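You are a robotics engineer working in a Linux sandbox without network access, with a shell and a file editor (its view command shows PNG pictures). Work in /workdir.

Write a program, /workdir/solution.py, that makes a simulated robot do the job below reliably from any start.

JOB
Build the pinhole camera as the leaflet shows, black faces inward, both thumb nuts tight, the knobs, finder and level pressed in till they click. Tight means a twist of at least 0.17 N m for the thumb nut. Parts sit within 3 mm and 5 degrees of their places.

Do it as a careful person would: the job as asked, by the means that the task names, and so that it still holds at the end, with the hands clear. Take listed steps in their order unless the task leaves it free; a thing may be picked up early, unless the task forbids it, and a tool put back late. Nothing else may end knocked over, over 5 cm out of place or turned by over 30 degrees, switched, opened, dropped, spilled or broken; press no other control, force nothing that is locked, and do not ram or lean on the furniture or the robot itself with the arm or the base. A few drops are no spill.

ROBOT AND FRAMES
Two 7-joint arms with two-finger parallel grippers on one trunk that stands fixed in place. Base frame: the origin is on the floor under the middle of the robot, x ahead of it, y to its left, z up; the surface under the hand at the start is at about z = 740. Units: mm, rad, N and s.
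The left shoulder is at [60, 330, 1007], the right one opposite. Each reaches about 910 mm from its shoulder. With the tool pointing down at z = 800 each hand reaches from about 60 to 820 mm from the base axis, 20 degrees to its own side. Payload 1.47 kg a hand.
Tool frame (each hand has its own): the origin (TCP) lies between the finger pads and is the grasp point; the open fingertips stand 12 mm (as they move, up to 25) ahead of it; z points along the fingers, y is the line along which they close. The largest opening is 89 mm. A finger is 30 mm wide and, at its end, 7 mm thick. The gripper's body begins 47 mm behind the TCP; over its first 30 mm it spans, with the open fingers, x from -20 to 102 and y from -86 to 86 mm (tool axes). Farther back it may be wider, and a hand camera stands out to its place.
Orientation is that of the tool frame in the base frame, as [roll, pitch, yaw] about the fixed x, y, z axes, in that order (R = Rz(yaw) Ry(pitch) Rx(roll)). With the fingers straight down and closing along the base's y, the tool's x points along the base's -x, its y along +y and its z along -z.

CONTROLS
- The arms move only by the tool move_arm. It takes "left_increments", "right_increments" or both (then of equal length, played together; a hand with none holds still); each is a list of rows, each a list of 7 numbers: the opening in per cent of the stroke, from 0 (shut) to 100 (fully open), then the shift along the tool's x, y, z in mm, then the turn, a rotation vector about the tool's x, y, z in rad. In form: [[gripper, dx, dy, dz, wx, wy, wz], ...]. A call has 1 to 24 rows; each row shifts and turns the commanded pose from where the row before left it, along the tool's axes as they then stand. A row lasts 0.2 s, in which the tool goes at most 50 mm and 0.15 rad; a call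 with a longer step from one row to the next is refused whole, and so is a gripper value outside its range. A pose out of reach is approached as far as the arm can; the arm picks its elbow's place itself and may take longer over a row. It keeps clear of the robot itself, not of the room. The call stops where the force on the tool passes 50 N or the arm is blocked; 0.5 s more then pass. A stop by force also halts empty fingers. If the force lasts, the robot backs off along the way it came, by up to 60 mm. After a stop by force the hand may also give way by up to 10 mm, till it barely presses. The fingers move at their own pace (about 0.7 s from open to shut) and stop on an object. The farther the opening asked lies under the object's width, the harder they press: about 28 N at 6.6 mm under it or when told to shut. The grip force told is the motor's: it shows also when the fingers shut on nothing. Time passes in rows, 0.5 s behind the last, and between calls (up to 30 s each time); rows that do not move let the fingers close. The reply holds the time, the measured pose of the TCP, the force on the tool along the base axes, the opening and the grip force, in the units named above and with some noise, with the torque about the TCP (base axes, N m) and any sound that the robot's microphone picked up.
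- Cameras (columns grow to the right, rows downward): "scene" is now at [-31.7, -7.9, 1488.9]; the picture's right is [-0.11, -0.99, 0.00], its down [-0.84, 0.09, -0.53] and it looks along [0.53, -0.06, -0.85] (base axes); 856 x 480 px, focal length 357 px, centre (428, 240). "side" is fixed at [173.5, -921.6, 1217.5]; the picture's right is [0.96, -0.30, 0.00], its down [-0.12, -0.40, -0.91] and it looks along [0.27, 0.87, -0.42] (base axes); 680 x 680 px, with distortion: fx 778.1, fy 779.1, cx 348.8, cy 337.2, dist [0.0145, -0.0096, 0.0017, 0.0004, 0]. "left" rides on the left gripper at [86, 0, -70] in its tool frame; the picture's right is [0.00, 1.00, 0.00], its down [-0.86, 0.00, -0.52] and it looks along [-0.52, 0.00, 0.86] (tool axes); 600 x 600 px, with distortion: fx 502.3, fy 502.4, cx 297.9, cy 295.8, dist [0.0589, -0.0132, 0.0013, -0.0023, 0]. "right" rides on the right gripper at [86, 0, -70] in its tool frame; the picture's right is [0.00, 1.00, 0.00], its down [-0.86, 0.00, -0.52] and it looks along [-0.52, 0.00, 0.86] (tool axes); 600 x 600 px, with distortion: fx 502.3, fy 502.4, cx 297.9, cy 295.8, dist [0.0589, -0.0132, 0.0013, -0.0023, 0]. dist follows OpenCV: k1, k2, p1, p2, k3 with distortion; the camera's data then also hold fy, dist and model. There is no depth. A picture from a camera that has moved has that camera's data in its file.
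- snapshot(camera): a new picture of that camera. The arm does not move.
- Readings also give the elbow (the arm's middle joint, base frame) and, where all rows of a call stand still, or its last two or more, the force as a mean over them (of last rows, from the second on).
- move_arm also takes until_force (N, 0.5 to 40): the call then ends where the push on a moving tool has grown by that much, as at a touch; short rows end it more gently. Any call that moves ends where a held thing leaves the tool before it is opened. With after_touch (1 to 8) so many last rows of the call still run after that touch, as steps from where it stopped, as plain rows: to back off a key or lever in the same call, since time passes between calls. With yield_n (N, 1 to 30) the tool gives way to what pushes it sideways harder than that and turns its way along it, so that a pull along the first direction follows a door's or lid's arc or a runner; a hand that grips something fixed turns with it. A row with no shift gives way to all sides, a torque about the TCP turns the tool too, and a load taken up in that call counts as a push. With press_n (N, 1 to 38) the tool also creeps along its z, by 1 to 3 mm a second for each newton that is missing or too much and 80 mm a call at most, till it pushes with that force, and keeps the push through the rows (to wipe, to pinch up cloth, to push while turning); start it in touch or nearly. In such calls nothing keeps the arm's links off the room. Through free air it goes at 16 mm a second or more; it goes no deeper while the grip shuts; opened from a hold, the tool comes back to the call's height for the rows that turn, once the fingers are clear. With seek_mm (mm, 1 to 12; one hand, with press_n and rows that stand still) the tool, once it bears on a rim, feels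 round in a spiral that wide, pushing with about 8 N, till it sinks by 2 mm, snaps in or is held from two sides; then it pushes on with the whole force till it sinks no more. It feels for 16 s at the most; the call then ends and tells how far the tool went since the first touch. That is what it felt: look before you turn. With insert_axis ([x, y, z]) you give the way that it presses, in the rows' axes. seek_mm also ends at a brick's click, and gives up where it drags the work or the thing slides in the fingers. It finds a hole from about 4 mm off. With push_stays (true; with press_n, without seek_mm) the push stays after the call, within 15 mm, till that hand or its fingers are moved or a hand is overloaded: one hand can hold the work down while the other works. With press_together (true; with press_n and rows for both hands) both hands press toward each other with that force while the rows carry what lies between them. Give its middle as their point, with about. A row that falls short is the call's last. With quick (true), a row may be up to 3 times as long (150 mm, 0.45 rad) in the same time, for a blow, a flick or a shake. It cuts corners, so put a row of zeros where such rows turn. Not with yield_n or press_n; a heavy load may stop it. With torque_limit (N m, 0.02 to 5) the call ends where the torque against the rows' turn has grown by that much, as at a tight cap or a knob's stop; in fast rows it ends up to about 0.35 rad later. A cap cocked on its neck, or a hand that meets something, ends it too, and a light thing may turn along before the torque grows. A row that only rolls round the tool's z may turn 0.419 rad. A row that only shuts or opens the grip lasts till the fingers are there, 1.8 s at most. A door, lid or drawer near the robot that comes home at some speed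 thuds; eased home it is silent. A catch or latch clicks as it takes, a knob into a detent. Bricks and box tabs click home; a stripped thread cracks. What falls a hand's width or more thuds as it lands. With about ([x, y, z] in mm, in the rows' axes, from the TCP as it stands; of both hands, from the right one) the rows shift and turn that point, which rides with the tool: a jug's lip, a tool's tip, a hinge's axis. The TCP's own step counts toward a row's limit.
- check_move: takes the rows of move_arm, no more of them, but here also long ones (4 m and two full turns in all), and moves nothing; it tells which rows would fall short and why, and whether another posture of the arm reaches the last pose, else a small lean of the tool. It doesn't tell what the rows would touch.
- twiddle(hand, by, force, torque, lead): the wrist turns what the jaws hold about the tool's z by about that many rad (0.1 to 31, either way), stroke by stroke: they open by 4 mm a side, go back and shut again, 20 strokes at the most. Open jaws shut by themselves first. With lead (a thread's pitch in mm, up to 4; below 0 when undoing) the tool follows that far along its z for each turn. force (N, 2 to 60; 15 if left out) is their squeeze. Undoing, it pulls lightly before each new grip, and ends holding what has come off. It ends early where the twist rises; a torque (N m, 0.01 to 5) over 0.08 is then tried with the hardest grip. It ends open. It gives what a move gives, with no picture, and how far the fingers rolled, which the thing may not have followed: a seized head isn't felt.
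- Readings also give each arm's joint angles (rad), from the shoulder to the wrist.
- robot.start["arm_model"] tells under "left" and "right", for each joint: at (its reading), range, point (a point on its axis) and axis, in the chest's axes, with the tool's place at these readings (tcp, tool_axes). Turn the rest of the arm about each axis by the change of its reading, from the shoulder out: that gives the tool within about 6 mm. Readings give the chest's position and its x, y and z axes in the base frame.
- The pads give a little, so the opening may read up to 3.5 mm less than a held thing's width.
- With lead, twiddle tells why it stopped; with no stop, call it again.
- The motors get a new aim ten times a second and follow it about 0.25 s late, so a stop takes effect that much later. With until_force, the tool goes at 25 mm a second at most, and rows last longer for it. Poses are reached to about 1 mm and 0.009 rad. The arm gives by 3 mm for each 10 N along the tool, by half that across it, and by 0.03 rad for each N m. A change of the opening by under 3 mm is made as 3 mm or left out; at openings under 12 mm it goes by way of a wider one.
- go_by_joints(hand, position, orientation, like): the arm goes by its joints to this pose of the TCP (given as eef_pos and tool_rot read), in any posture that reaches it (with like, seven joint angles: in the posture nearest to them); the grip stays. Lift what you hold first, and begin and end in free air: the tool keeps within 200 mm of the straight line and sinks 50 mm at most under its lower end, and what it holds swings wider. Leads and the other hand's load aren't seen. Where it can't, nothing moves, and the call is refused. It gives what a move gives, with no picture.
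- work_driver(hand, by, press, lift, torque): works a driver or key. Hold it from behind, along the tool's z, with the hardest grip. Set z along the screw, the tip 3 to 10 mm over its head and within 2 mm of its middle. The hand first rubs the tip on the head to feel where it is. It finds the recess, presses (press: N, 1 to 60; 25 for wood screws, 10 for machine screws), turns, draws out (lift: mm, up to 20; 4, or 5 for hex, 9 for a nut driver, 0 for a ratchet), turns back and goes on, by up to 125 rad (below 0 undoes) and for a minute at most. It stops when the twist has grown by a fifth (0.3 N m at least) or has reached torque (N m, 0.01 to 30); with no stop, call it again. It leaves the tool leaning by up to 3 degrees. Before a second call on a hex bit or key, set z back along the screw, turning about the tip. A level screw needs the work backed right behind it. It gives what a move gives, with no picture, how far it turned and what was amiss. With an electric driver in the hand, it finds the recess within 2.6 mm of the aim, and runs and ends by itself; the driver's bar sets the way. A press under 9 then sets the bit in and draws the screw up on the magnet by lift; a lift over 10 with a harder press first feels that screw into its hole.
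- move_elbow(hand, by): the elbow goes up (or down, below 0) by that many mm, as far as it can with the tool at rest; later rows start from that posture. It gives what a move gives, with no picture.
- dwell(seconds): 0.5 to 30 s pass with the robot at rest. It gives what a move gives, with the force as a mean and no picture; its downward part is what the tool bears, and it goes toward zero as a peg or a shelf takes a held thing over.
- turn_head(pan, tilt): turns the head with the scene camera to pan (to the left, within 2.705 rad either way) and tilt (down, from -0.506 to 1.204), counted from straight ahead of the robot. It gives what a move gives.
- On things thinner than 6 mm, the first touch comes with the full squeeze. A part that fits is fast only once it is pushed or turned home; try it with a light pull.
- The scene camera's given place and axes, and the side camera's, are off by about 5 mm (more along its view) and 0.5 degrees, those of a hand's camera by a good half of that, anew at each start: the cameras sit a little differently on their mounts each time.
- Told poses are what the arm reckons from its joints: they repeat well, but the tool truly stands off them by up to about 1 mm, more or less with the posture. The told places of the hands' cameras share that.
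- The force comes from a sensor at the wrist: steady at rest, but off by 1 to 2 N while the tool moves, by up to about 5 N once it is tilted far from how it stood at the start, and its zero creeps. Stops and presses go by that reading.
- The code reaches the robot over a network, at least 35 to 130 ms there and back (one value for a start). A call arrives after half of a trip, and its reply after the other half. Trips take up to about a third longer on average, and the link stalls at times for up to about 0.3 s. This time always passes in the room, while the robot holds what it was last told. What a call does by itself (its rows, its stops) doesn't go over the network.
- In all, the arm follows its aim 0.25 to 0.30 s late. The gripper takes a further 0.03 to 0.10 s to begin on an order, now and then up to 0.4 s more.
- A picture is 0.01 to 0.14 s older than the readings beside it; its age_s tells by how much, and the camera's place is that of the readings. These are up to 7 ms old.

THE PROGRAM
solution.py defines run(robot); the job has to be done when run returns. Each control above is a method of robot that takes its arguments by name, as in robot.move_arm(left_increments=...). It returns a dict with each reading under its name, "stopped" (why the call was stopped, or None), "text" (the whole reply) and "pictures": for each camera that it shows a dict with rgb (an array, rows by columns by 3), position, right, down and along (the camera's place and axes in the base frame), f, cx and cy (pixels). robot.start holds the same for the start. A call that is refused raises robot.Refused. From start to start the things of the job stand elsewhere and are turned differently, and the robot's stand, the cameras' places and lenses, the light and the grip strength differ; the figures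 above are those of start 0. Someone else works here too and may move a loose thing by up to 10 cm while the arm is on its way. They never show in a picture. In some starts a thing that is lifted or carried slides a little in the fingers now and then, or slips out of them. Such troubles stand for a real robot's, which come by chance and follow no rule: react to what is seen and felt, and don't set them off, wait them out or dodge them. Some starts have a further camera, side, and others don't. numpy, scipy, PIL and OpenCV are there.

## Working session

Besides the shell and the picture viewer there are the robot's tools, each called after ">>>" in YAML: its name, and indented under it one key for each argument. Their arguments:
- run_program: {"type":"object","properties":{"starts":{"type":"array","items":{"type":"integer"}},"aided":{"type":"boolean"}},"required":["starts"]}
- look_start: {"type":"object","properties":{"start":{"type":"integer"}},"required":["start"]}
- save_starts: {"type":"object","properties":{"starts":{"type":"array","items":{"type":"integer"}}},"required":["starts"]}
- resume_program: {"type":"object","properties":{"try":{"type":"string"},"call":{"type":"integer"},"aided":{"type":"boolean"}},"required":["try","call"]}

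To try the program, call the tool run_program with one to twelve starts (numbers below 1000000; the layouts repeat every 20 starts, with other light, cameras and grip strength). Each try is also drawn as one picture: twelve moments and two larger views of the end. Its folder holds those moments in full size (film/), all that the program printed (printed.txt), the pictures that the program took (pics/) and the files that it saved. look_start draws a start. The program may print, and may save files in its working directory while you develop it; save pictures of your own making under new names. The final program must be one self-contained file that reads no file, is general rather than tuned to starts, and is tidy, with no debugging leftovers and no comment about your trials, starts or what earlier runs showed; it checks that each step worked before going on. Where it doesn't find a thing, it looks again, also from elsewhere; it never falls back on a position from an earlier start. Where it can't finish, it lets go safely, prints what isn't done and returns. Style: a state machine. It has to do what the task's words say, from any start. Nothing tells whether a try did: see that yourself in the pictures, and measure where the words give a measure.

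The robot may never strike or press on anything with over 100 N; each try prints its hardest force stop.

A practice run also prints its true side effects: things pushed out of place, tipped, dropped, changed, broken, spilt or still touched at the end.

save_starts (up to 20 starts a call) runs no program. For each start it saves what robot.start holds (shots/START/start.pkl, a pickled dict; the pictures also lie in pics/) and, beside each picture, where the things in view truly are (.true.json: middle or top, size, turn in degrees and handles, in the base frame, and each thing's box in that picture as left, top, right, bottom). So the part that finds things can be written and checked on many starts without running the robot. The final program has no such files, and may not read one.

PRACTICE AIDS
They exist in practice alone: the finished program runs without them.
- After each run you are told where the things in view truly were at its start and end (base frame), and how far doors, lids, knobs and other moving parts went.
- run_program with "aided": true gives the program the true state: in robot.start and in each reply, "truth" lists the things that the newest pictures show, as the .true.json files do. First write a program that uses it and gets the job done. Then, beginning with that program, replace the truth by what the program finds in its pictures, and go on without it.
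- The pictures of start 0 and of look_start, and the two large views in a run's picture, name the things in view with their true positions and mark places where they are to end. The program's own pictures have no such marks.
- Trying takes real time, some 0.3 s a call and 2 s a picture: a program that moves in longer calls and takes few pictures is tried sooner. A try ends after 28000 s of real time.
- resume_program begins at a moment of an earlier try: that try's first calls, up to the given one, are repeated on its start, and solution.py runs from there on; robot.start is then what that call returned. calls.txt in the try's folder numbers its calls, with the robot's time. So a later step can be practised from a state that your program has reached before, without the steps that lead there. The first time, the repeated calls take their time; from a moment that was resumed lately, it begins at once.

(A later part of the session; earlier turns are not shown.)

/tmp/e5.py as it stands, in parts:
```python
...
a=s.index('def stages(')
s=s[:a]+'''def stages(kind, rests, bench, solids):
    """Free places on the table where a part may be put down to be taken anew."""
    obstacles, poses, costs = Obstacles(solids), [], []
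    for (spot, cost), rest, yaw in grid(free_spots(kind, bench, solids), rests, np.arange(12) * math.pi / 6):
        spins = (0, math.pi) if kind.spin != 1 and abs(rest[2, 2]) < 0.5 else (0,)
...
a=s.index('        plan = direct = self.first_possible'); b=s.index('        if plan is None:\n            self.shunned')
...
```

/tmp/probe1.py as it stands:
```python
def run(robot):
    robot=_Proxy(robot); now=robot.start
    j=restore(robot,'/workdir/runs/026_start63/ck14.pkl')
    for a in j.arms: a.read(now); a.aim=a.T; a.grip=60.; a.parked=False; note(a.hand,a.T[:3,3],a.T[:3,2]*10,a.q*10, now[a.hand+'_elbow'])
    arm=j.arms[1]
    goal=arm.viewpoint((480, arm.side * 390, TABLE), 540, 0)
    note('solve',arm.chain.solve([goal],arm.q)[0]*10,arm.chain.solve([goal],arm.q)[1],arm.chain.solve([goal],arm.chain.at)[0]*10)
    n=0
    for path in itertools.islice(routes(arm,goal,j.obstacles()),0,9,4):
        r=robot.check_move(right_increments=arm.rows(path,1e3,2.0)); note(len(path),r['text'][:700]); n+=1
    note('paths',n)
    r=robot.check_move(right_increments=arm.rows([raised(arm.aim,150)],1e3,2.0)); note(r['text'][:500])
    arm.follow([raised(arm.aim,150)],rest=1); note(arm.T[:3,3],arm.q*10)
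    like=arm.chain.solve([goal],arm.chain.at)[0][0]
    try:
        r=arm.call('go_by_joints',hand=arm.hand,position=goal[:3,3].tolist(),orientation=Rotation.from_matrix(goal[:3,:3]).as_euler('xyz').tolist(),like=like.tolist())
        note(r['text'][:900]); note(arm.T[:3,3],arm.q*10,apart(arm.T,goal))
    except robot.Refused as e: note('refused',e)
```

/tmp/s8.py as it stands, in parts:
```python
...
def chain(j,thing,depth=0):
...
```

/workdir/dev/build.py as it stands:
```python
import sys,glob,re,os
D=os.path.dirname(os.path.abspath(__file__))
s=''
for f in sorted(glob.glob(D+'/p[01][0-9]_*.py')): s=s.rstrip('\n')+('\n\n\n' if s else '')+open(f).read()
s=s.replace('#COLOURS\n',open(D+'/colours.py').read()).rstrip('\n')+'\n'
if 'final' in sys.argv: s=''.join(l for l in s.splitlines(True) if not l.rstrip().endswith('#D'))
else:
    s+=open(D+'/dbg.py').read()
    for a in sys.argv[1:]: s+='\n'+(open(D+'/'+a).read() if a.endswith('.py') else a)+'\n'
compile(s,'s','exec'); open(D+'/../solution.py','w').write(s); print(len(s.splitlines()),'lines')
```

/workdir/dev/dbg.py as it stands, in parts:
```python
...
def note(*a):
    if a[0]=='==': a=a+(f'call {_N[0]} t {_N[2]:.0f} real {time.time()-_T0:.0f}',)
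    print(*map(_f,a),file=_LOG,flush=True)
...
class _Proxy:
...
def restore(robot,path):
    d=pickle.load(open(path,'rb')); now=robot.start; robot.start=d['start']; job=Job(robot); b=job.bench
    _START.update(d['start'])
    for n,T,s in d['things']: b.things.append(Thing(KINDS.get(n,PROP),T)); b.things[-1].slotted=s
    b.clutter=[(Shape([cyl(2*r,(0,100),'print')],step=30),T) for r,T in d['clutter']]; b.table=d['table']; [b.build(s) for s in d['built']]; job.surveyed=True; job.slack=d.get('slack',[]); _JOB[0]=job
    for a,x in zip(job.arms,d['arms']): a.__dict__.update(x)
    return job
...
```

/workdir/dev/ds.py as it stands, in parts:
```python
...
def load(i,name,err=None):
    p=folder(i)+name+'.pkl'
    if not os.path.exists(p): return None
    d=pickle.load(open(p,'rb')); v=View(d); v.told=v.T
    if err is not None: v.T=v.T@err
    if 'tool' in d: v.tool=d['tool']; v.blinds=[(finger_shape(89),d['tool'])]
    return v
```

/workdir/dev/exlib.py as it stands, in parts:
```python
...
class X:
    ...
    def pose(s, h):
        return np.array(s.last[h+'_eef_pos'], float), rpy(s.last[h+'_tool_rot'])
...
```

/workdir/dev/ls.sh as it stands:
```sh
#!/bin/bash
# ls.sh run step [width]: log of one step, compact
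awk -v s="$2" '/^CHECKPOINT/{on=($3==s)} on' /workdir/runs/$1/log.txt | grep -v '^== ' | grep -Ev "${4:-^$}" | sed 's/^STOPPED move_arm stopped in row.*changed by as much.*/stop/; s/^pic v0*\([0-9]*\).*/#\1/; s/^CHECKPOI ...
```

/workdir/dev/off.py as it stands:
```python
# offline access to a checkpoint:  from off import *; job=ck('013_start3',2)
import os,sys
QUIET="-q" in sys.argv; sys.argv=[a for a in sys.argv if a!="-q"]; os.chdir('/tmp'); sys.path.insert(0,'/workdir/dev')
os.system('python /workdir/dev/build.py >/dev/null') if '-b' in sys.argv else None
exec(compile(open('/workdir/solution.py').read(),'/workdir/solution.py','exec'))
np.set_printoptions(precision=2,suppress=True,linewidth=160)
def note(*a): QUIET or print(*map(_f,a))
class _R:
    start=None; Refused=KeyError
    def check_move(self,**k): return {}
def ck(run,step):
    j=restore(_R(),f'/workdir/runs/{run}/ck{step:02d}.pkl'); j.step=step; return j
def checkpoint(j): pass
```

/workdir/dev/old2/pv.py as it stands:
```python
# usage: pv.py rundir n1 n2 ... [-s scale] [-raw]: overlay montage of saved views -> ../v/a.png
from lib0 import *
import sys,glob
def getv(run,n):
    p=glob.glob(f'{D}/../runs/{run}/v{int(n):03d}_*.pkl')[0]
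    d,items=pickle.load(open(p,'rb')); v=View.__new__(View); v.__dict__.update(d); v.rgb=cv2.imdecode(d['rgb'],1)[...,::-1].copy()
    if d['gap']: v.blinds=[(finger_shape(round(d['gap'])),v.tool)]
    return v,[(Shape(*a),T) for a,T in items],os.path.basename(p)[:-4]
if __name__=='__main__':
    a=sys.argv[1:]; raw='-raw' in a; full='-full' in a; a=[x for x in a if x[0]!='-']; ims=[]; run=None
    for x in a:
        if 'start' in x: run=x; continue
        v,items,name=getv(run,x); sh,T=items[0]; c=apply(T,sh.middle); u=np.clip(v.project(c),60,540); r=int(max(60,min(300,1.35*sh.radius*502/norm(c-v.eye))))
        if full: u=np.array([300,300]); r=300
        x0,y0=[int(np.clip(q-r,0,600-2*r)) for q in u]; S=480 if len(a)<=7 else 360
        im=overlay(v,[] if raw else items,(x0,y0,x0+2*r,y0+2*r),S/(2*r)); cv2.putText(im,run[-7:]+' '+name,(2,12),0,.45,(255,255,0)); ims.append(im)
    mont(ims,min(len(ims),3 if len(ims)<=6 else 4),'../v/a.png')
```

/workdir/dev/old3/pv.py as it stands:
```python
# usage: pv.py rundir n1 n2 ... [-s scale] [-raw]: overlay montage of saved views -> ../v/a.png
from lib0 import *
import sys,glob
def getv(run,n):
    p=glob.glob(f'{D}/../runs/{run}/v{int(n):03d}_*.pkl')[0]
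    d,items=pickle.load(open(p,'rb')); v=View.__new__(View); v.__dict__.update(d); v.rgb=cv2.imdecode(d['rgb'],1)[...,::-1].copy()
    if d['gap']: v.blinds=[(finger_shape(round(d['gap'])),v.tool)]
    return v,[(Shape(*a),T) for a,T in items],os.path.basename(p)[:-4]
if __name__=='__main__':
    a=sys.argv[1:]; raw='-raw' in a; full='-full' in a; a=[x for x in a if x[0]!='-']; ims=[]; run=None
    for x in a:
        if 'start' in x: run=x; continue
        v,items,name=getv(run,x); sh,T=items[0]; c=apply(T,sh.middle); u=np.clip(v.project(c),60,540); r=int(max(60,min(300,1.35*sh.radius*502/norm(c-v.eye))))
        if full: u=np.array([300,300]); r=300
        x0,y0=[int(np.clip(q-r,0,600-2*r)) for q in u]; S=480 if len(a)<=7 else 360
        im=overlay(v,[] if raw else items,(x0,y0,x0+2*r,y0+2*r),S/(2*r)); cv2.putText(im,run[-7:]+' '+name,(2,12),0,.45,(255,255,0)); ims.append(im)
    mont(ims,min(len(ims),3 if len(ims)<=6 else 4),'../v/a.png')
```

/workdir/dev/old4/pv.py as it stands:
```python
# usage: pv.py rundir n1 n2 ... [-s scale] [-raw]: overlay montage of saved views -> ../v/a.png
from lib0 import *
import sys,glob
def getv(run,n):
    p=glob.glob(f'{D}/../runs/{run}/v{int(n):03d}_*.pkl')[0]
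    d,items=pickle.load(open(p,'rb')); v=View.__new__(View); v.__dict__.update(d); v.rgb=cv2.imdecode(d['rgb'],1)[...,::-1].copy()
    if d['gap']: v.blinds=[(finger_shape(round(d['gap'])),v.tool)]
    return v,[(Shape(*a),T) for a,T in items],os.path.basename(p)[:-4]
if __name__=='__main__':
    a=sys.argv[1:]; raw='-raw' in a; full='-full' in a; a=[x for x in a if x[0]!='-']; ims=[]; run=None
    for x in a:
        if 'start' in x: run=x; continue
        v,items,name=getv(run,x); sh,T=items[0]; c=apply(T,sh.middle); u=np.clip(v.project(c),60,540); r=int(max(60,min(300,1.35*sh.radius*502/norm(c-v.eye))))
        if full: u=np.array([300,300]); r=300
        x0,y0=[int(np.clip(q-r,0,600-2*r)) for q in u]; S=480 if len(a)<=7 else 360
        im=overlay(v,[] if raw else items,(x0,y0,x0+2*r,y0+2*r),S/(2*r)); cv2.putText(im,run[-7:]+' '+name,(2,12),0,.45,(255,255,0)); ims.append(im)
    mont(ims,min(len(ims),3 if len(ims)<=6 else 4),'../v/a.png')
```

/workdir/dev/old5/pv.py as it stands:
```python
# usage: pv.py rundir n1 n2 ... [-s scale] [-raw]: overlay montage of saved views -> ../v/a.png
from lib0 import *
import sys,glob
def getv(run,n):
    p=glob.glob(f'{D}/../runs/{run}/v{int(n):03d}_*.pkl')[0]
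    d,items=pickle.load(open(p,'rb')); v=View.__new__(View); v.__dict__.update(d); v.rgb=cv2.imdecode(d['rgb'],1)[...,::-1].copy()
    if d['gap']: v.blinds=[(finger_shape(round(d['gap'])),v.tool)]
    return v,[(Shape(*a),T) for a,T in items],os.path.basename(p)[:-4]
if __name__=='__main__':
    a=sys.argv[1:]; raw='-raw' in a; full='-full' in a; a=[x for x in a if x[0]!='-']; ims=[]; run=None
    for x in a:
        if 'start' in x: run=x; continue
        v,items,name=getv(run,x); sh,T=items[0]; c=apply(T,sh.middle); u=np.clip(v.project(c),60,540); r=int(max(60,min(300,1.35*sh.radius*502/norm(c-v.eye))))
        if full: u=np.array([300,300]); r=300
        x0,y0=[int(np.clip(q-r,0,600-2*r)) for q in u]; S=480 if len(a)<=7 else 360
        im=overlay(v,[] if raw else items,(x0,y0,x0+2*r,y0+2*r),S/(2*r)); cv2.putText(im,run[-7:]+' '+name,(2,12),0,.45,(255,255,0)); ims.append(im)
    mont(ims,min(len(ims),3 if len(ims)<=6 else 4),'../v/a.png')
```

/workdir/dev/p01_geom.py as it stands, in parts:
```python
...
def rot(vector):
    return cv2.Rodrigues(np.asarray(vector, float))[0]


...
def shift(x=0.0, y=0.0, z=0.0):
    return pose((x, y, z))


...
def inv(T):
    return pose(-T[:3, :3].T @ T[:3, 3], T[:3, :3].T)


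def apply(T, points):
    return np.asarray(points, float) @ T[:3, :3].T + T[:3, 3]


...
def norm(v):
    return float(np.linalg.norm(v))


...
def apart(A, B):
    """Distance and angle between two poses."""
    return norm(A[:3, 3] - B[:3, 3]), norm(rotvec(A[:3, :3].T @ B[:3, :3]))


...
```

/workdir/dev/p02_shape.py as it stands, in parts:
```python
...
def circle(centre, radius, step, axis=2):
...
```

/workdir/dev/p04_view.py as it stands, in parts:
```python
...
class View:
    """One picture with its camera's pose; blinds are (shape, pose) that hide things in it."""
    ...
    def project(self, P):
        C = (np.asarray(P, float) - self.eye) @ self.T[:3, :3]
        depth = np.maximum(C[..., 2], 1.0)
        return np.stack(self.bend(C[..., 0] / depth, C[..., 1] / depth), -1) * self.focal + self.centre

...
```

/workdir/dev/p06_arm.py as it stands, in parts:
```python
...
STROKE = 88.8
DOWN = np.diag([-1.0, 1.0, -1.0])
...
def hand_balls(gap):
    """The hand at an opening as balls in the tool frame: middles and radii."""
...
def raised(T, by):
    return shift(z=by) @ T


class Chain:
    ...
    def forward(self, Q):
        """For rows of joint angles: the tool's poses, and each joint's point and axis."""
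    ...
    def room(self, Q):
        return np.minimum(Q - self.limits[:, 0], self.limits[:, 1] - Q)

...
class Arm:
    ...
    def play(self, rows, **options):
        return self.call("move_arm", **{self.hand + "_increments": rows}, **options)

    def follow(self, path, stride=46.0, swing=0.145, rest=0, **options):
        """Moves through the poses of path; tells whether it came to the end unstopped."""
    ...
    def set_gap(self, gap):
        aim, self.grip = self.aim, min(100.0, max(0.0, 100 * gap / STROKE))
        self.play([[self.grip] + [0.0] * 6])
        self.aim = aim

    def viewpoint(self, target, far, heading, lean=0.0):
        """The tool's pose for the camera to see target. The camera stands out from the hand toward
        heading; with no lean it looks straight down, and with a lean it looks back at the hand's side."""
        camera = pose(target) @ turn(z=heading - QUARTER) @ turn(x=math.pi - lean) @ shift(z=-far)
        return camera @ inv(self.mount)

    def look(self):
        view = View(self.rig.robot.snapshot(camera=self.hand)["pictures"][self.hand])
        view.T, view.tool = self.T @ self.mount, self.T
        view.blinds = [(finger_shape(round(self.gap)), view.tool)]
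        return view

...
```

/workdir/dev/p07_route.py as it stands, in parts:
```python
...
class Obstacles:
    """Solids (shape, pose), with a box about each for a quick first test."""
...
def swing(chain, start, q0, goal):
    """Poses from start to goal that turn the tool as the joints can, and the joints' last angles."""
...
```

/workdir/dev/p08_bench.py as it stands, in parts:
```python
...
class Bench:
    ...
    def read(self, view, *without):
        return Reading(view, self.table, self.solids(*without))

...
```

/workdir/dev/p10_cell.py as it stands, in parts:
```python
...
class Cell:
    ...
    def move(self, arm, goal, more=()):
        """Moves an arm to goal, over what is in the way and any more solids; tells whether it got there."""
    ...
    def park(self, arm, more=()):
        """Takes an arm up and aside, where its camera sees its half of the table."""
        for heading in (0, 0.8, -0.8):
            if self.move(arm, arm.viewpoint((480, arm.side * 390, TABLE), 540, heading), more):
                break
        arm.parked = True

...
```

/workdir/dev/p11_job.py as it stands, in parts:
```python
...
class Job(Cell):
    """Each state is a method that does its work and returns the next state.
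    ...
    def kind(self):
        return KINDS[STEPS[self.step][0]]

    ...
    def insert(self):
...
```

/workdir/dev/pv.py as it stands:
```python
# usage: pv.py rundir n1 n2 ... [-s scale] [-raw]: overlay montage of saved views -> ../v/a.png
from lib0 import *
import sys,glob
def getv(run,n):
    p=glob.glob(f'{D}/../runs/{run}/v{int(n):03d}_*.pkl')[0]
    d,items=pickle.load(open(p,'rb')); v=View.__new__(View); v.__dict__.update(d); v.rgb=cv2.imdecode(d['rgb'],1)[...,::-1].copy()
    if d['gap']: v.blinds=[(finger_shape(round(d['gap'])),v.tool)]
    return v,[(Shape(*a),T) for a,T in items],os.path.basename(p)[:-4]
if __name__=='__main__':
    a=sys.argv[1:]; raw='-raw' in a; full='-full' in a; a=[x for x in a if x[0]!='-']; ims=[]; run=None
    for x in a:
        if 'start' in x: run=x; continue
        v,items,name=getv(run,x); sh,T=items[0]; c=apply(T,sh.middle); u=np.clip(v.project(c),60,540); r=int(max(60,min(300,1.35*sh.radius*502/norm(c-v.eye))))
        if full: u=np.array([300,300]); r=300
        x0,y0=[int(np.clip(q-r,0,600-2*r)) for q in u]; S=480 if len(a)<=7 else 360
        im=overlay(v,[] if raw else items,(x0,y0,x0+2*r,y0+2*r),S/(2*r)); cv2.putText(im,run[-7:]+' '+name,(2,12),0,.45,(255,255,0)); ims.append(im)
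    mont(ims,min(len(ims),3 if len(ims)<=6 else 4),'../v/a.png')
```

>>> resume_program:
  try: "026_start63"
  call: 540

```text
start 63: the program crashed; ended at 1123 s after 5 calls; force stops 0; side effects: none; picture: runs/027_start63/film.png
truly, at the start (base frame, mm): camera base middle [493.0, -31.0, 790.0], turned -133.0 degrees; end block middle [740.0, 126.0, 775.0], turned -1.0 degrees; light baffle middle [480.0, 385.0, 778.0], turned 0.0 degrees; film roller middle [480.0, -310.0, 790.0], turned -90.0 degrees; end block middle [335.0, -179.0, 775.0], turned -2.0 degrees; light baffle middle [480.0, 305.0, 778.0], turned 0.0 degrees; film roller middle [480.0, -370.0, 790.0], turned -90.0 degrees; film roll middle [677.0, 47.0, 772.0], turned 128.0 degrees; empty spool middle [480.0, 195.0, 794.0], turned -90.0 degrees; front panel middle [622.0, 471.0, 775.0], turned 19.0 degrees; window panel middle [635.0, 340.0, 779.0], turned -90.0 degrees; pinhole plate middle [559.0, 195.0, 778.0], turned -90.0 degrees; sliding shutter middle [634.0, 195.0, 792.0], turned -90.0 degrees; top plate middle [622.0, -275.0, 772.0], turned -90.0 degrees; thumb nut middle [597.0, 102.0, 747.0], turned -139.0 degrees; thumb nut middle [404.0, -191.0, 747.0], turned 102.0 degrees
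truly, at the end (base frame, mm): camera base middle [493.0, -33.0, 790.0], turned -132.0 degrees; end block middle [548.0, 25.0, 789.0], turned 48.0 degrees; light baffle middle [468.0, -52.0, 788.0], turned 48.0 degrees; film roller middle [526.0, -21.0, 786.0], turned -78.0 degrees; end block middle [440.0, -93.0, 789.0], turned -132.0 degrees; light baffle middle [510.0, -6.0, 788.0], turned -132.0 degrees; film roller middle [484.0, -67.0, 786.0], turned -58.0 degrees; film roll middle [529.0, 5.0, 786.0], turned 28.0 degrees; empty spool middle [458.0, -73.0, 786.0], turned -113.0 degrees; front panel middle [475.0, -17.0, 789.0], turned -132.0 degrees; window panel middle [512.0, -51.0, 789.0], turned 48.0 degrees; pinhole plate middle [478.0, -21.0, 788.0], turned -132.0 degrees; sliding shutter middle [633.0, 195.0, 792.0], turned -90.0 degrees; top plate middle [494.0, -33.0, 828.0], turned -132.0 degrees; thumb nut middle [547.0, 26.0, 839.0], turned -171.0 degrees; thumb nut middle [439.0, -92.0, 839.0], turned 92.0 degrees
Traceback (most recent call last):
  File "solution.py", line 2713, in run
    arm.follow([raised(arm.aim,150)],rest=1); note(arm.T[:3,3],arm.q*10)
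                                              ~~~~^^^^^^^^^^^^^^^^^^^^^^
  File "solution.py", line 2646, in note
    if a[0]=='==': a=a+(f'call {_N[0]} t {_N[2]:.0f} real {time.time()-_T0:.0f}',)
       ^^^^^^^^^^
ValueError: The truth value of an array with more than one element is ambiguous. Use a.any() or a.all()
```

```bash
cd /workdir/dev; cat ../runs/027_start63/log.txt; sed -i "s/if a\[0\]=='==':/if isinstance(a[0],str) and a[0]=='==':/" dbg.py; python build.py "$(cat /tmp/probe1.py)"
```

```text
left [446.6 389.0 1176.7] [5.2 0.0 -8.6] [-0.1 -6.8 -1.3 22.3 -0.2 10.4 -1.3] (-84.00 336.00 1266.90)
right [338.6 184.5 785.1] [7.5 -4.3 -5.0] [16.0 9.6 -2.8 14.1 -7.6 13.3 23.1] (66.10 -60.10 1133.10)
solve [11.1 -10.8 -6.3 21.8 -8.7 14.4 5.4] [0.0] [10.5 -10.5 -6.3 21.8 -8.3 14.0 5.1]
12 right hand would fall short: row 1, 2 (row 1: the arm would meet the other arm; short by 70.0 mm and 0.0 rad; another posture of the arm reaches the last pose)
12 right hand would fall short: row 1, 2, 3 (row 1: the arm would meet the other arm; short by 150.0 mm and 0.0 rad; another posture of the arm reaches the last pose)
12 right hand would fall short: row 1, 2, 3 (row 1: the arm would meet the other arm; short by 210.0 mm and 0.0 rad; another posture of the arm reaches the last pose)
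paths 3
right hand would fall short: row 1 (row 1: the arm would meet the other arm; short by 150.0 mm and 0.0 rad; another posture of the arm reaches the last pose)
2718 lines
```

```bash
cd /workdir/dev; python build.py; grep -hE "^no route|^SHORT" ../runs/02[3-6]_start*/log.txt | cut -c1-60 | awk '{print $1,$2,$3,$4,$5,$6}' | sort | uniq -c | sort -rn | awk '{$1=$1};1' | head -50 | tr '\n' '|'; grep -cE "^no route" ../runs/02[3-6]_start*/log.txt | grep -v ':0' | sed 's/.*runs.//; s/.log.txt//' | tr '\n' ' '
cat > /tmp/t1.py <<'E'
import sys; sys.path.insert(0,'/workdir/dev')
from off import *
j=ck('026_start63',14); a=j.arms[1]
T,P,A=a.chain.forward(np.array([[1.6,.96,-.28,1.41,-.76,1.33,2.31]])); print(T[0,:3,3],P[0])
E
python /tmp/t1.py; ./ls.sh 026_start58 14 90 'load|base \[|host|lead|loose|^#|pic|leaning|stop|STOP' | cut -c1-1800
```

```text
2699 lines
2 no route right [454.1 -417.5 1173.5]|2 no route right [453.3 -363.3 1173.5]|2 no route right [442.2 -390.6 1173.5]|2 no route right [401.9 56.8 808.9]|2 no route right [401.6 56.3 808.8]|2 no route right [401.5 56.9 808.7]|2 no route right [401.5 56.6 808.6]|2 no route right [401.3 56.9 808.5]|2 no route right [401.2 56.5 808.4]|2 no route right [401.1 56.6 808.4]|2 no route left [456.6 363.9 1177.1]|2 no route left [454.6 414.2 1177.1]|2 no route left [444.9 388.6 1177.1]|1 no route right [620.7 -87.4 822.0]|1 no route right [599.7 358.7 788.2]|1 no route right [599.6 359.3 787.2]|1 no route right [599.6 358.8 788.0]|1 no route right [599.6 358.7 788.1]|1 no route right [579.7 458.7 788.2]|1 no route right [579.6 459.3 787.2]|1 no route right [579.6 458.8 788.0]|1 no route right [579.6 458.7 788.1]|1 no route right [402.9 -35.0 904.9]|1 no route right [390.7 52.1 800.8]|1 no route right [386.0 62.6 802.3]|1 no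 route right [353.8 240.0 855.2]|1 no route right [285.8 -44.4 934.8]|1 no route left [512.9 0.4 903.5]|1 no route left [376.8 -161.8 857.5]|1 SHORT left (448.03 2.09) stopped in|1 SHORT left (444.23 1.23) stopped in|1 SHORT left (443.94 1.23) stopped in|1 SHORT left (439.83 2.04) stopped in|1 SHORT left (439.57 2.05) stopped in|1 SHORT left (439.19 1.20) stopped in|1 SHORT left (439.02 1.20) stopped in|1 SHORT left (436.66 2.03) stopped in|1 SHORT left (412.99 2.74) stopped in|1 SHORT left (407.17 2.69) stopped in|1 SHORT left (404.58 2.69) stopped in|1 SHORT left (403.26 2.67) stopped in|1 SHORT left (34.49 0.00) None [-1.4|024_start46:9 024_start49:1 026_start58:2 026_start63:30 [339.46 184.19 785.34] [[  60.03 -329.98 1007.2 ]
 [  60.03 -329.98 1007.2 ]
 [  52.93  -90.07 1175.23]
 [  66.57  -60.7  1133.93]
 [ 148.13  228.94  952.85]
 [ 148.13  228.94  952.85]
 [ 226.79  248.64  860.11]]
CK step 14 knob call 478|held down left 17.19 [-0.6 0.2 0.2] [-2.8 2.9 11.7]|TEXT {'left_still pressing with': 10, 'fingers rolled': 0.192, 'strokes': 2}|CK step 14 knob call 493|held down right 34.38 [1.6 1.3 -1.7] [-4.5 1.1 7.9]|TEXT {'right_still pressing with': 10, 'fingers rolled': 0.471, 'strokes': 2}|CK step 14 knob call 510|inspect knob moved [0.6 -0.1 -0.0] 23.77 zz -1.00 merit 1.36 0.84 0.60 -0.27|inspect knob moved [1.3 0.0 1.3] 10.16 zz -1.00 merit 1.37 0.79 0.58 -0.50|plan knob STAGE right 19.01 tip [-1.0 0.0 -5.3] tilts 31.01 60.00 gap 20 early 0.00|no route right [620.7 -87.4 822.0]|plan knob STAGE right 22.45 tip [-5.2 0.0 11.5] tilts 15.76 15.00 gap 40.40 early 1.00|approach knob moved [0.5 -0.1 -0.0] 5.28 zz -1.00 merit 1.34 0.89 0.44 -0.56|gap 24.00 24.40 [-0.1 0.5 -0.6]|SLID|lowered 0.21 [-0.6 -0.8] [-0.2 0.5 -0.4]|inspect knob moved [2.7 -1.5 -0.0] 1.61 zz -1.00 merit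 1.54 0.85 0.69 -0.80|plan knob STAGE right 17.88 tip [-1.0 0.0 -5.3] tilts 30.01 60.00 gap 20 early 0.00|approach knob moved [0.4 -1.9 -0.0] 2.40 zz -1.00 merit 1.54 0.87 0.67 -0.90|gap 4.30 4 [-0.2 0.7 -0.5]|no route right [353.8 240.0 855.2]|TROUBLE carry no way to carry the knob|lowered -0.21 [-0.1 -0.6] [-0.2 0.6 -0.1]|seek knob [401.7 34.7 749.3] 0.50 1.23 0.72 0.51|inspect knob moved [-2.9 5.7 6.1] 132.18 zz -1.00 merit 1.44 0.76 0.67 -0.81|inspect knob moved [-2.4 6.3 8.2] 130.39 zz -1.00 merit 1.44 0.77 0.67 -0.85|plan knob STAGE right 16.95 tip [0.8 0.0 -8.2] tilts 44.48 45.00 gap 20 early 0.00|approach knob moved [-2.5 3.8 -0.0] 3.37 zz -1.00 merit 1.41 0.86 0.56 -0.99|gap 0.00 4 [-0.1 0.7 -0.4]|TROUBLE grip the grip missed|inspect knob moved [3.8 -7.0 -0.0] 8.24 zz -1.00 merit 1.47 0.78 0.69 -0.86|plan knob STAGE right 16.63 tip [-1.0 0.0 -5.3] tilts 29.48 60.00 gap 20 early
```

```bash
cd /workdir/runs; for r in 026_start53 026_start62; do grep -n -B9 -A8 "can't be lifted" $r/log.txt | grep -v "^[0-9]*-== \|leaning" | cut -c1-150; echo; done; echo; grep -h -A6 "^plan knob.*tilts 59\|^plan knob.*tilts 60\|^plan finder.*tilts 59\|^plan finder.*tilts 60" 02[2-6]*/log.txt | grep -E "^plan|^gap" | cut -c1-80 | paste - - | head -30
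```

```text
942-inspect thumb nut moved [0.3 2.1 -0.0] 12.56 zz 1.00 merit 1.49 0.72 0.77 -1.12
943-pic v120_inspect
945-plan thumb nut  right 2.70 tip [-2.0 0.0 3.0] tilts 0.02 0.00 gap 41 early 0.00
947-approach thumb nut moved [-1.6 1.6 -0.0] 5.67 zz 1.00 merit 1.35 0.67 0.69 -1.05
948-pic v121_approach
950-gap 24.80 25 [0.7 -0.5 9.9]
951:TROUBLE grip the thumb nut can't be lifted
953-STOPPED move_arm stopped in row 12 (right hand): the force on the tool changed by as much as was asked; the commanded pose now lies on the row's l
954-lowered 0.20 [0.6 0.7] [0.7 0.2 0.6]
957-base [0.4 -1.4 0.0] 0.02 0.68 93.77
958-seek thumb nut [402.9 76.8 747.0] 1.00 1.73 0.83 0.90
959-pic v122_search
--
1111-inspect knob moved [-0.7 0.6 -0.0] 0.62 zz 0.00 merit 1.51 0.92 0.58 -0.72
1112-pic v146_inspect
1114-plan knob  left 9.89 tip [-1.0 0.0 5.3] tilts 59.95 30.00 gap 40.40 early 4.00
1116-approach knob moved [-0.3 1.4 -0.0] 1.04 zz 0.00 merit 1.51 0.94 0.57 -0.65
1117-pic v147_approach
1119-gap 23.60 24.40 [3.1 7.9 22.9]
1120:TROUBLE grip the knob can't be lifted
1122-STOPPED move_arm stopped in row 13 (left hand): the force on the tool changed by as much as was asked; the commanded pose now lies on the row's l
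1123-lowered -0.66 [0.6 0.2] [-2.1 -4.3 0.9]
1126-base [0.6 -1.7 0.0] -0.65 0.69 99.38
1127-seek knob [381.8 59.6 752.2] -0.00 1.74 0.91 0.83
1128-pic v148_search

614-inspect knob moved [0.6 -2.4 0.0] 0.87 zz 0.00 merit 1.50 0.90 0.61 -0.78
615-pic v085_inspect
617-plan knob  left 8.30 tip [-1.0 0.0 5.3] tilts 59.99 30.00 gap 40.40 early 4.00
619-approach knob moved [-0.2 -0.0 -0.0] 0.66 zz 0.00 merit 1.43 0.88 0.55 -0.57
620-pic v086_approach
622-gap 23.50 24.40 [5.6 4.0 21.3]
623:TROUBLE grip the knob can't be lifted
625-STOPPED move_arm stopped in row 13 (left hand): the force on the tool changed by as much as was asked; the commanded pose now lies on the row's li
626-lowered -0.07 [1.1 -0.1] [-1.2 -0.6 1.8]
629-base [-0.4 -0.7 -0.0] -0.85 0.69 72.73
630-seek knob [462.6 218.4 752.2] -0.00 1.47 0.88 0.59
631-pic v087_search


plan knob  left 9.89 tip [-1.0 0.0 5.3] tilts 59.95 30.00 gap 40.40 early 4.00	gap 23.60 24.40 [3.1 7.9 22.9]
plan knob  right 8.10 tip [-1.0 0.0 5.3] tilts 60.06 30.00 gap 40.40 early 4.00	gap 23.60 24.40 [0.8 -0.2 -1.5]
plan finder  right 6.57 tip [0.0 -5.0 15.3] tilts 59.95 30.00 gap 44 early 2.00	gap 28.10 28 [-0.2 0.8 -0.7]
plan finder  right 7.20 tip [0.0 -5.0 15.3] tilts 60.04 30.00 gap 44 early 2.00	gap 28.10 28 [1.3 0.1 -1.0]
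plan knob  right 8.22 tip [-1.0 0.0 5.3] tilts 60.06 30.00 gap 40.40 early 4.00	gap 23.50 24.40 [-2.2 0.1 1.8]
plan knob  right 8.53 tip [-1.0 0.0 5.3] tilts 59.99 30.00 gap 40.40 early 4.00	gap 23.50 24.40 [-2.2 -0.1 2.2]
plan knob  left 8.30 tip [-1.0 0.0 5.3] tilts 59.99 30.00 gap 40.40 early 4.00	gap 23.50 24.40 [5.6 4.0 21.3]
plan finder  left 7.46 tip [0.0 -5.0 15.3] tilts 59.95 30.00 gap 44 early 2.00	gap 28.10 28 [0.1 -0.9 -0.3]
plan finder  right 6.64 tip [0.0 -5.0 15.3] tilts 60.00 30.00 gap 44 early 2.00	gap 28.10 28 [0.2 -2.9 -0.5]
```

```bash
cd /workdir/dev; python pv.py 026_start62 86 87 026_start53 147 148; cat > /tmp/t1.py <<'E'
import sys; sys.path.insert(0,'/workdir/dev')
from off import *
for run,n in (('026_start62','v086_approach'),('026_start53','v147_approach')):
    j=ck(run,14); d,items=pickle.load(open(f'/workdir/runs/{run}/{n}.pkl','rb'))
    T=d['tool']@shift(z=45); print(T,items[0][1][:3,3]); P,R=hand_balls(24)
    for t in j.bench.things:
        r=Obstacles([t.solid]).room(apply(T,P),R,60.)
        if r<60: print(t.kind.name,r,t.T[:3,3])
    print((apply(T,P)[:,2]-R).min())
E
python /tmp/t1.py
```

```text
[[ -0.43  -0.51  -0.75 482.57]
 [ -0.25   0.86  -0.44 231.26]
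 [  0.87  -0.    -0.5  765.47]
 [  0.     0.     0.     1.  ]] [460.11 217.37 752.21]
base 49.332412056108495 [440.44  82.79 740.  ]
rack 7.725159989512811 [625.26 423.07 740.  ]
shutter 4.276101234695339 [704.24 327.22 744.  ]
741.6103930146257
[[ -0.25  -0.87  -0.43 391.54]
 [ -0.44   0.49  -0.75  83.93]
 [  0.87   0.    -0.5  765.69]
 [  0.     0.     0.     1.  ]] [378.81  61.67 752.19]
base 40.8333195732729 [492.31 -51.01 740.  ]
rack 5.097838415472779 [520.29 283.63 740.  ]
741.8812179612188
```

View /workdir/v/a.png

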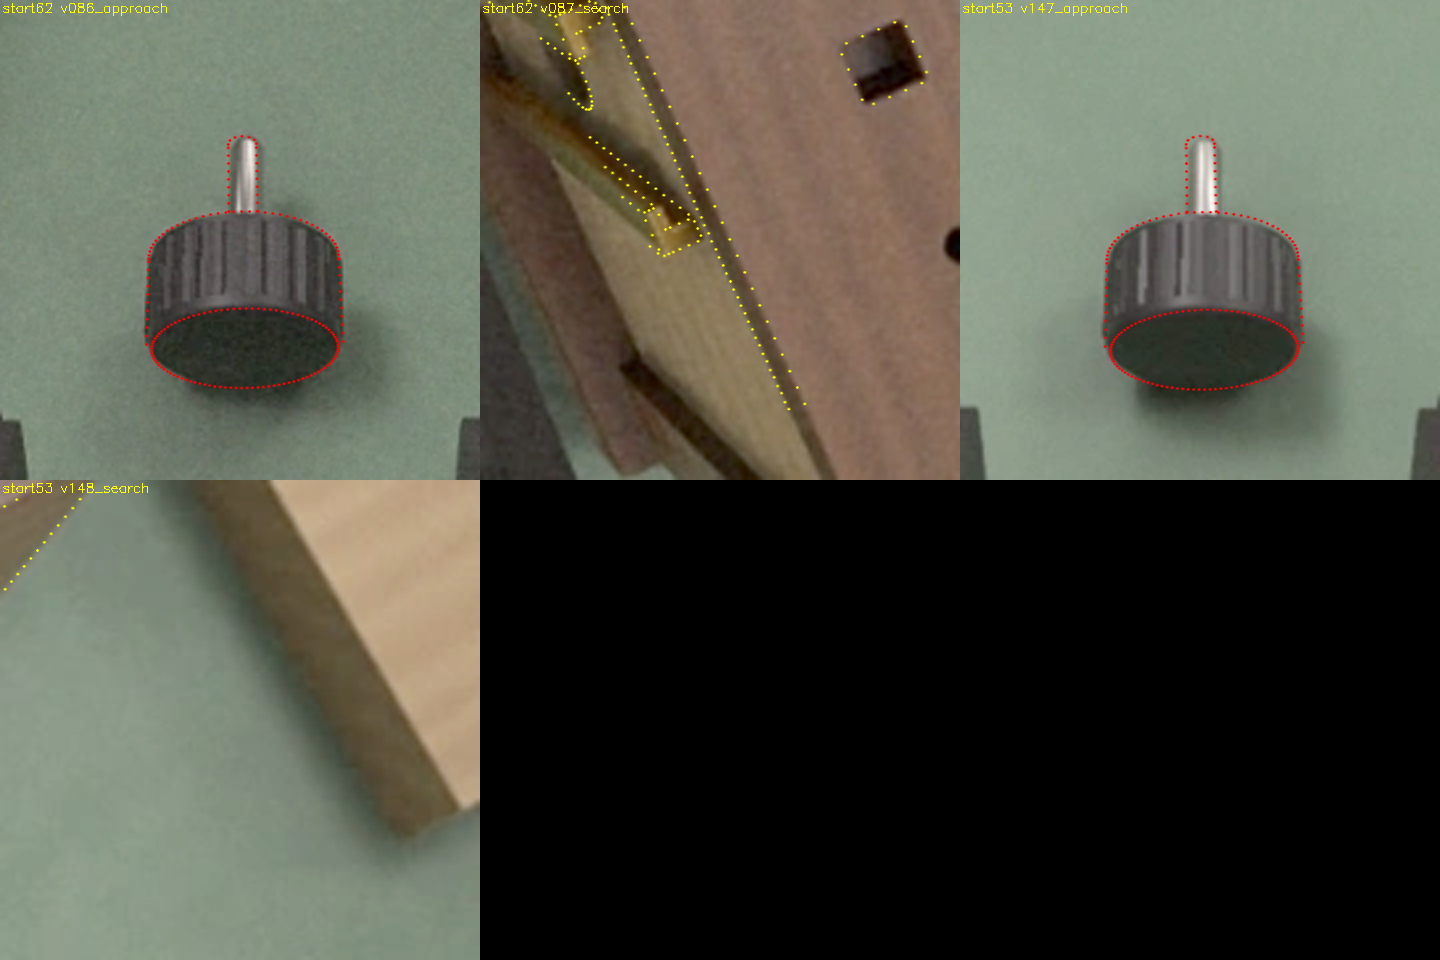

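```bash
cd /workdir/dev; sed -n '616,632p' ../runs/026_start62/log.txt | grep "^=="; ls ../runs/026_start62/pics | grep -c side; grep -n "^STOPPED" ../runs/026_start62/log.txt | sed -n '/^62[0-9]/p' | cut -c1-80; awk 'NR>=540 && NR<=640' ../runs/026_start62/calls.txt | head -0
```

```text
== make_plan call 564 t 1089 real 2240
== approach call 565 t 1089 real 2251
== grip call 570 t 1105 real 2265
== recover call 578 t 1116 real 2279
== choose call 585 t 1125 real 2291
== search call 585 t 1125 real 2291
== choose call 589 t 1132 real 2301
2
625:STOPPED move_arm stopped in row 13 (left hand): the force on the tool change
```

```bash
cd /workdir/dev; cat > /tmp/probe1.py <<'E'
def run(robot):
    robot=_Proxy(robot); now=robot.start
    j=restore(robot,'/workdir/runs/026_start62/ck14.pkl')
    for a in j.arms: a.read(now); a.aim=a.T; a.grip=100*40.4/STROKE; a.parked=False
    arm=j.arms[0]; T0=arm.T; note('q',arm.q*10,arm.chain.forward(arm.q[None])[1][0][3:])
    for d in (20,30,35,40,42,44,45,46):
        arm.follow([T0@shift(z=d)],stride=5)
        r=arm.play([[arm.grip]+[0.]*6]*3); M=np.array(r['left_moment']); R=arm.T[:3,:3]
        note(d,(inv(T0)@arm.T)[:3,3],'F',arm.force,'Ftool',arm.force@R,'Mtool',M@R*10)
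        if norm(arm.force)>20: break
    arm.set_gap(0); r=arm.play([[arm.grip]+[0.]*6]*3); M=np.array(r['left_moment']); note('shut',arm.gap,arm.force,'Ftool',arm.force@R,'Mtool',M@R*10)
    for c in ('side','scene'):
        try: cv2.imwrite(f'p_{c}.png',robot.snapshot(camera=c)['pictures'][c]['rgb'][...,::-1])
        except robot.Refused: pass
    o=j.arms[1]
    if j.move(o,o.viewpoint(arm.T[:3,3]-120*arm.T[:3,2],420,0.9,0.9)): cv2.imwrite('p_right.png',o.look().rgb[...,::-1])
    for k in range(4):
        ok=arm.follow([raised(arm.aim,15)],stride=16); note('lift',ok,arm.force,apart(arm.aim,arm.T))
E
python build.py "$(cat /tmp/probe1.py)"
```

```text
2718 lines
```

>>> resume_program:
  try: "026_start62"
  call: 570

```text
start 62: the program ran to its end; ended at 1131 s after 29 calls; force stops 0; side effects: pc knob1 is still touched; picture: runs/028_start62/film.png
truly, at the start (base frame, mm): camera base middle [437.0, 84.0, 790.0], turned -153.0 degrees; end block middle [725.0, -74.0, 775.0], turned 167.0 degrees; light baffle middle [550.0, 519.0, 778.0], turned -1.0 degrees; film roller middle [497.0, -214.0, 790.0], turned -86.0 degrees; end block middle [635.0, 226.0, 775.0], turned 54.0 degrees; light baffle middle [549.0, 439.0, 778.0], turned -1.0 degrees; film roller middle [502.0, -274.0, 790.0], turned -86.0 degrees; film roll middle [521.0, 221.0, 772.0], turned 90.0 degrees; empty spool middle [548.0, 329.0, 794.0], turned -91.0 degrees; front panel middle [428.0, 539.0, 749.0], turned 69.0 degrees; window panel middle [705.0, 472.0, 779.0], turned -91.0 degrees; pinhole plate middle [627.0, 328.0, 778.0], turned -91.0 degrees; sliding shutter middle [702.0, 327.0, 792.0], turned -91.0 degrees; top plate middle [636.0,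 -168.0, 772.0], turned -86.0 degrees; thumb nut middle [362.0, -168.0, 747.0], turned -101.0 degrees; thumb nut middle [345.0, -49.0, 747.0], turned -77.0 degrees
truly, at the end (base frame, mm): camera base middle [440.0, 82.0, 790.0], turned -154.0 degrees; end block middle [369.0, 48.0, 789.0], turned -154.0 degrees; end block middle [513.0, 117.0, 789.0], turned 25.0 degrees; front panel middle [431.0, 105.0, 789.0], turned 25.0 degrees; window panel middle [452.0, 60.0, 789.0], turned 25.0 degrees; pinhole plate middle [433.0, 101.0, 788.0], turned -154.0 degrees; sliding shutter middle [697.0, 323.0, 792.0], turned -91.0 degrees; top plate middle [441.0, 82.0, 828.0], turned -155.0 degrees; thumb nut middle [368.0, 48.0, 839.0], turned -103.0 degrees; thumb nut middle [512.0, 117.0, 839.0], turned -106.0 degrees; winding knob middle [393.0, -235.0, 755.0], turned 42.0 degrees; winding knob middle [458.0, 218.0, 803.0], turned 93.0 degrees; frame finder middle [592.0, 3.0, 749.0], turned 161.0 degrees; bubble level middle [668.0, -8.0, 749.0], turned 43.0 degrees; panel holder middle [620.0, 420.0, 751.0], turned -91.0 degrees; fittings holder middle [569.0, -173.0, 758.0], turned -86.0 degrees
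```

```bash
cd /workdir/runs/028_start62; cut -c1-200 log.txt; python - <<'E'
import cv2,numpy as np,os
ims=[cv2.resize(cv2.imread(f),(640,640)) for f in ('p_side.png','p_right.png') if os.path.exists(f)]
cv2.imwrite('/workdir/v/a.png',np.hstack(ims))
E
```

```text
q [-6.9 14.3 11.8 12.0 -4.3 18.9 -21.6] [316.7 479.1 1029.6 650.0 404.7 947.8 650.0 404.7 947.8 628.4 318.0 862.9]
20 [0.3 0.6 19.8] F [0.0 -0.9 0.8] Ftool [0.9 -0.8 0.0] Mtool [-1.3 -1.2 -0.0]
30 [0.0 -0.1 29.7] F [-0.2 -1.0 0.8] Ftool [1.0 -0.8 0.2] Mtool [-1.2 -1.2 -0.1]
35 [-0.3 -0.2 35.0] F [-0.1 -0.9 0.5] Ftool [0.7 -0.7 0.2] Mtool [-1.2 -0.9 -0.0]
40 [1.1 -0.3 39.6] F [0.9 -1.2 2.7] Ftool [2.2 -1.5 -1.5] Mtool [-2.2 -2.7 -0.2]
42 [0.2 -0.6 40.2] F [1.7 -0.8 6.0] Ftool [4.6 -1.6 -4.0] Mtool [-2.2 -6.4 -0.3]
44 [0.4 -0.5 40.3] F [4.2 0.6 9.7] Ftool [6.3 -1.7 -8.3] Mtool [-3.0 -10.3 -0.4]
45 [2.9 -0.2 45.2] F [1.4 -0.9 14.6] Ftool [12.1 -1.6 -8.1] Mtool [-2.8 -14.5 -0.6]
46 [2.7 -1.0 45.2] F [-1.2 -1.7 22.1] Ftool [19.9 -1.0 -9.7] Mtool [-2.3 -22.0 -2.3]
shut 23.50 [-0.6 -1.6 21.6] Ftool [19.2 -1.2 -10.0] Mtool [-2.5 -21.4 -1.4]
no route right [710.4 458.8 1054.6]
lift False [0.7 -1.2 3.1] (0.00 0.00)
lift True [0.1 -1.0 0.6] (1.17 0.01)
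lift True [-0.2 -0.8 0.3] (1.00 0.01)
lift True [-0.1 -1.1 0.2] (1.10 0.01)
```

View /workdir/v/a.png

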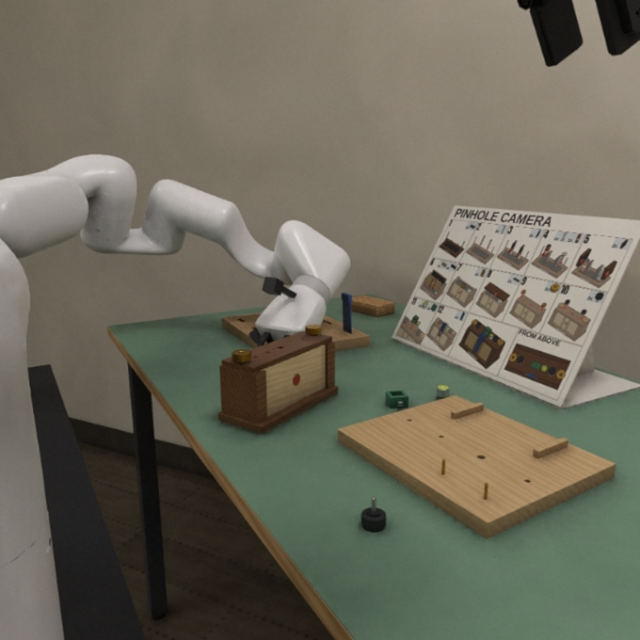

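```bash
cd /workdir/dev; cat > /tmp/probe1.py <<'E'
def run(robot):
    robot=_Proxy(robot); j=Job(robot); L,R=j.arms
    j.park(L)
    out=[]
    for k,(yaw) in enumerate((0,math.pi/2)):
        tool=pose((420,-330,900),rot((0,0,0.3+yaw))@DOWN)
        R.grip=30; R.follow(swing(R.chain,R.aim,R.q,tool)[0],rest=2)
        v=View(robot.snapshot(camera='side')['pictures']['side']); pickle.dump((robot.snapshot(camera='side')['pictures']['side']['rgb'],{k:x for k,x in v.__dict__.items() if k not in('tones','ridges')},R.T,R.gap,R.q),open(f'h{k}.pkl','wb'))
E
python build.py "$(cat /tmp/probe1.py)"; grep -n "def project\|def sees\|def rays\|    def " p04_view.py | head -20
```

```text
2708 lines
9:    def __init__(self, picture):
20:    def eye(self):
24:    def tones(self):
30:    def ridges(self):
40:    def bend(self, x, y):
47:    def project(self, P):
52:    def rays(self, pixels):
59:    def on_level(self, pixels, z):
63:    def within(self, pixels, margin=4):
66:    def sees(self, P, solids=(), grow=0.0):
77:    def outline(self, shape, T, others=()):
86:    def normals(self, W, D):
92:    def steps(self, pixels, normals, reach):
113:    def __init__(self, view, shape, T, others, reach):
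120:    def lengths(self):
125:    def match(self, T, width):
```

>>> run_program:
  starts: [0]

```text
start 0: the program ran to its end; ended at 23 s after 11 calls; force stops 0; side effects: none; picture: runs/029_start0/film.png
truly, at the start (base frame, mm): camera base middle [430.0, -100.0, 790.0], turned -90.0 degrees; end block middle [330.0, -160.0, 775.0], turned 109.0 degrees; light baffle middle [441.0, 315.0, 778.0], turned -13.0 degrees; film roller middle [356.0, -448.0, 790.0], turned -91.0 degrees; end block middle [587.0, -80.0, 775.0], turned 77.0 degrees; light baffle middle [424.0, 237.0, 778.0], turned -13.0 degrees; film roller middle [354.0, -508.0, 790.0], turned -91.0 degrees; film roll middle [256.0, 193.0, 772.0], turned -66.0 degrees; empty spool middle [399.0, 130.0, 794.0], turned -103.0 degrees; front panel middle [509.0, 254.0, 779.0], turned -103.0 degrees; window panel middle [583.0, 237.0, 779.0], turned -103.0 degrees; pinhole plate middle [476.0, 112.0, 778.0], turned -103.0 degrees; sliding shutter middle [549.0, 96.0, 792.0], turned -103.0 degrees; top plate middle [498.0, -416.0, 772.0], turned -91.0 degrees; thumb nut middle [501.0, 12.0, 747.0], turned -26.0 degrees; thumb nut middle [351.0, -80.0, 747.0], turned 151.0 degrees
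truly, at the end (base frame, mm): camera base middle [430.0, -100.0, 790.0], turned -90.0 degrees; end block middle [330.0, -160.0, 775.0], turned 109.0 degrees; light baffle middle [441.0, 315.0, 778.0], turned -13.0 degrees; film roller middle [356.0, -448.0, 790.0], turned -91.0 degrees; end block middle [587.0, -80.0, 775.0], turned 77.0 degrees; light baffle middle [424.0, 237.0, 778.0], turned -13.0 degrees; film roller middle [354.0, -508.0, 790.0], turned -91.0 degrees; film roll middle [256.0, 193.0, 772.0], turned -66.0 degrees; empty spool middle [399.0, 130.0, 794.0], turned -103.0 degrees; front panel middle [509.0, 254.0, 779.0], turned -103.0 degrees; window panel middle [583.0, 237.0, 779.0], turned -103.0 degrees; pinhole plate middle [476.0, 112.0, 778.0], turned -103.0 degrees; sliding shutter middle [549.0, 96.0, 792.0], turned -103.0 degrees; top plate middle [498.0, -416.0, 772.0], turned -91.0 degrees; thumb nut middle [501.0, 12.0, 747.0], turned -26.0 degrees; thumb nut middle [351.0, -80.0, 747.0], turned 151.0 degrees
```

```bash
cat > /tmp/t1.py <<'E'
import sys; sys.path.insert(0,'/workdir/dev')
from off import *
out=[]
for k in (0,1):
    rgb,d,T,gap,q=pickle.load(open(f'/workdir/runs/029_start0/h{k}.pkl','rb'))
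    v=View.__new__(View); v.__dict__.update(d); S=3
    im=cv2.resize(rgb[...,::-1],None,fx=S,fy=S,interpolation=cv2.INTER_CUBIC)
    P,R=hand_balls(round(gap)); W=apply(T,P); px=v.project(W); px=px[0] if isinstance(px,tuple) else px
    for p,w,r in zip(px,W,R):
        cv2.circle(im,tuple(int(S*(x+.5)) for x in p),max(1,int(S*778*r/norm(w-v.eye))),(0,0,255),1)
    for z in range(0,-301,-50):
        p=v.project(apply(T,[(0,0,z)])); p=p[0] if isinstance(p,tuple) else p; cv2.putText(im,str(z),tuple(int(S*x) for x in p[0]),0,.5,(255,0,0),1)
    c=v.project(apply(T,[(0,0,-110)])); c=(c[0] if isinstance(c,tuple) else c)[0]*S
    x0=int(max(0,c[0]-400)); y0=int(max(0,c[1]-520)); out.append(cv2.resize(im[y0:y0+950,x0:x0+800],(800,950)))
cv2.imwrite('/workdir/v/a.png',np.hstack(out))
E
cd /workdir/dev; python build.py; python /tmp/t1.py
```

```text
2699 lines
```

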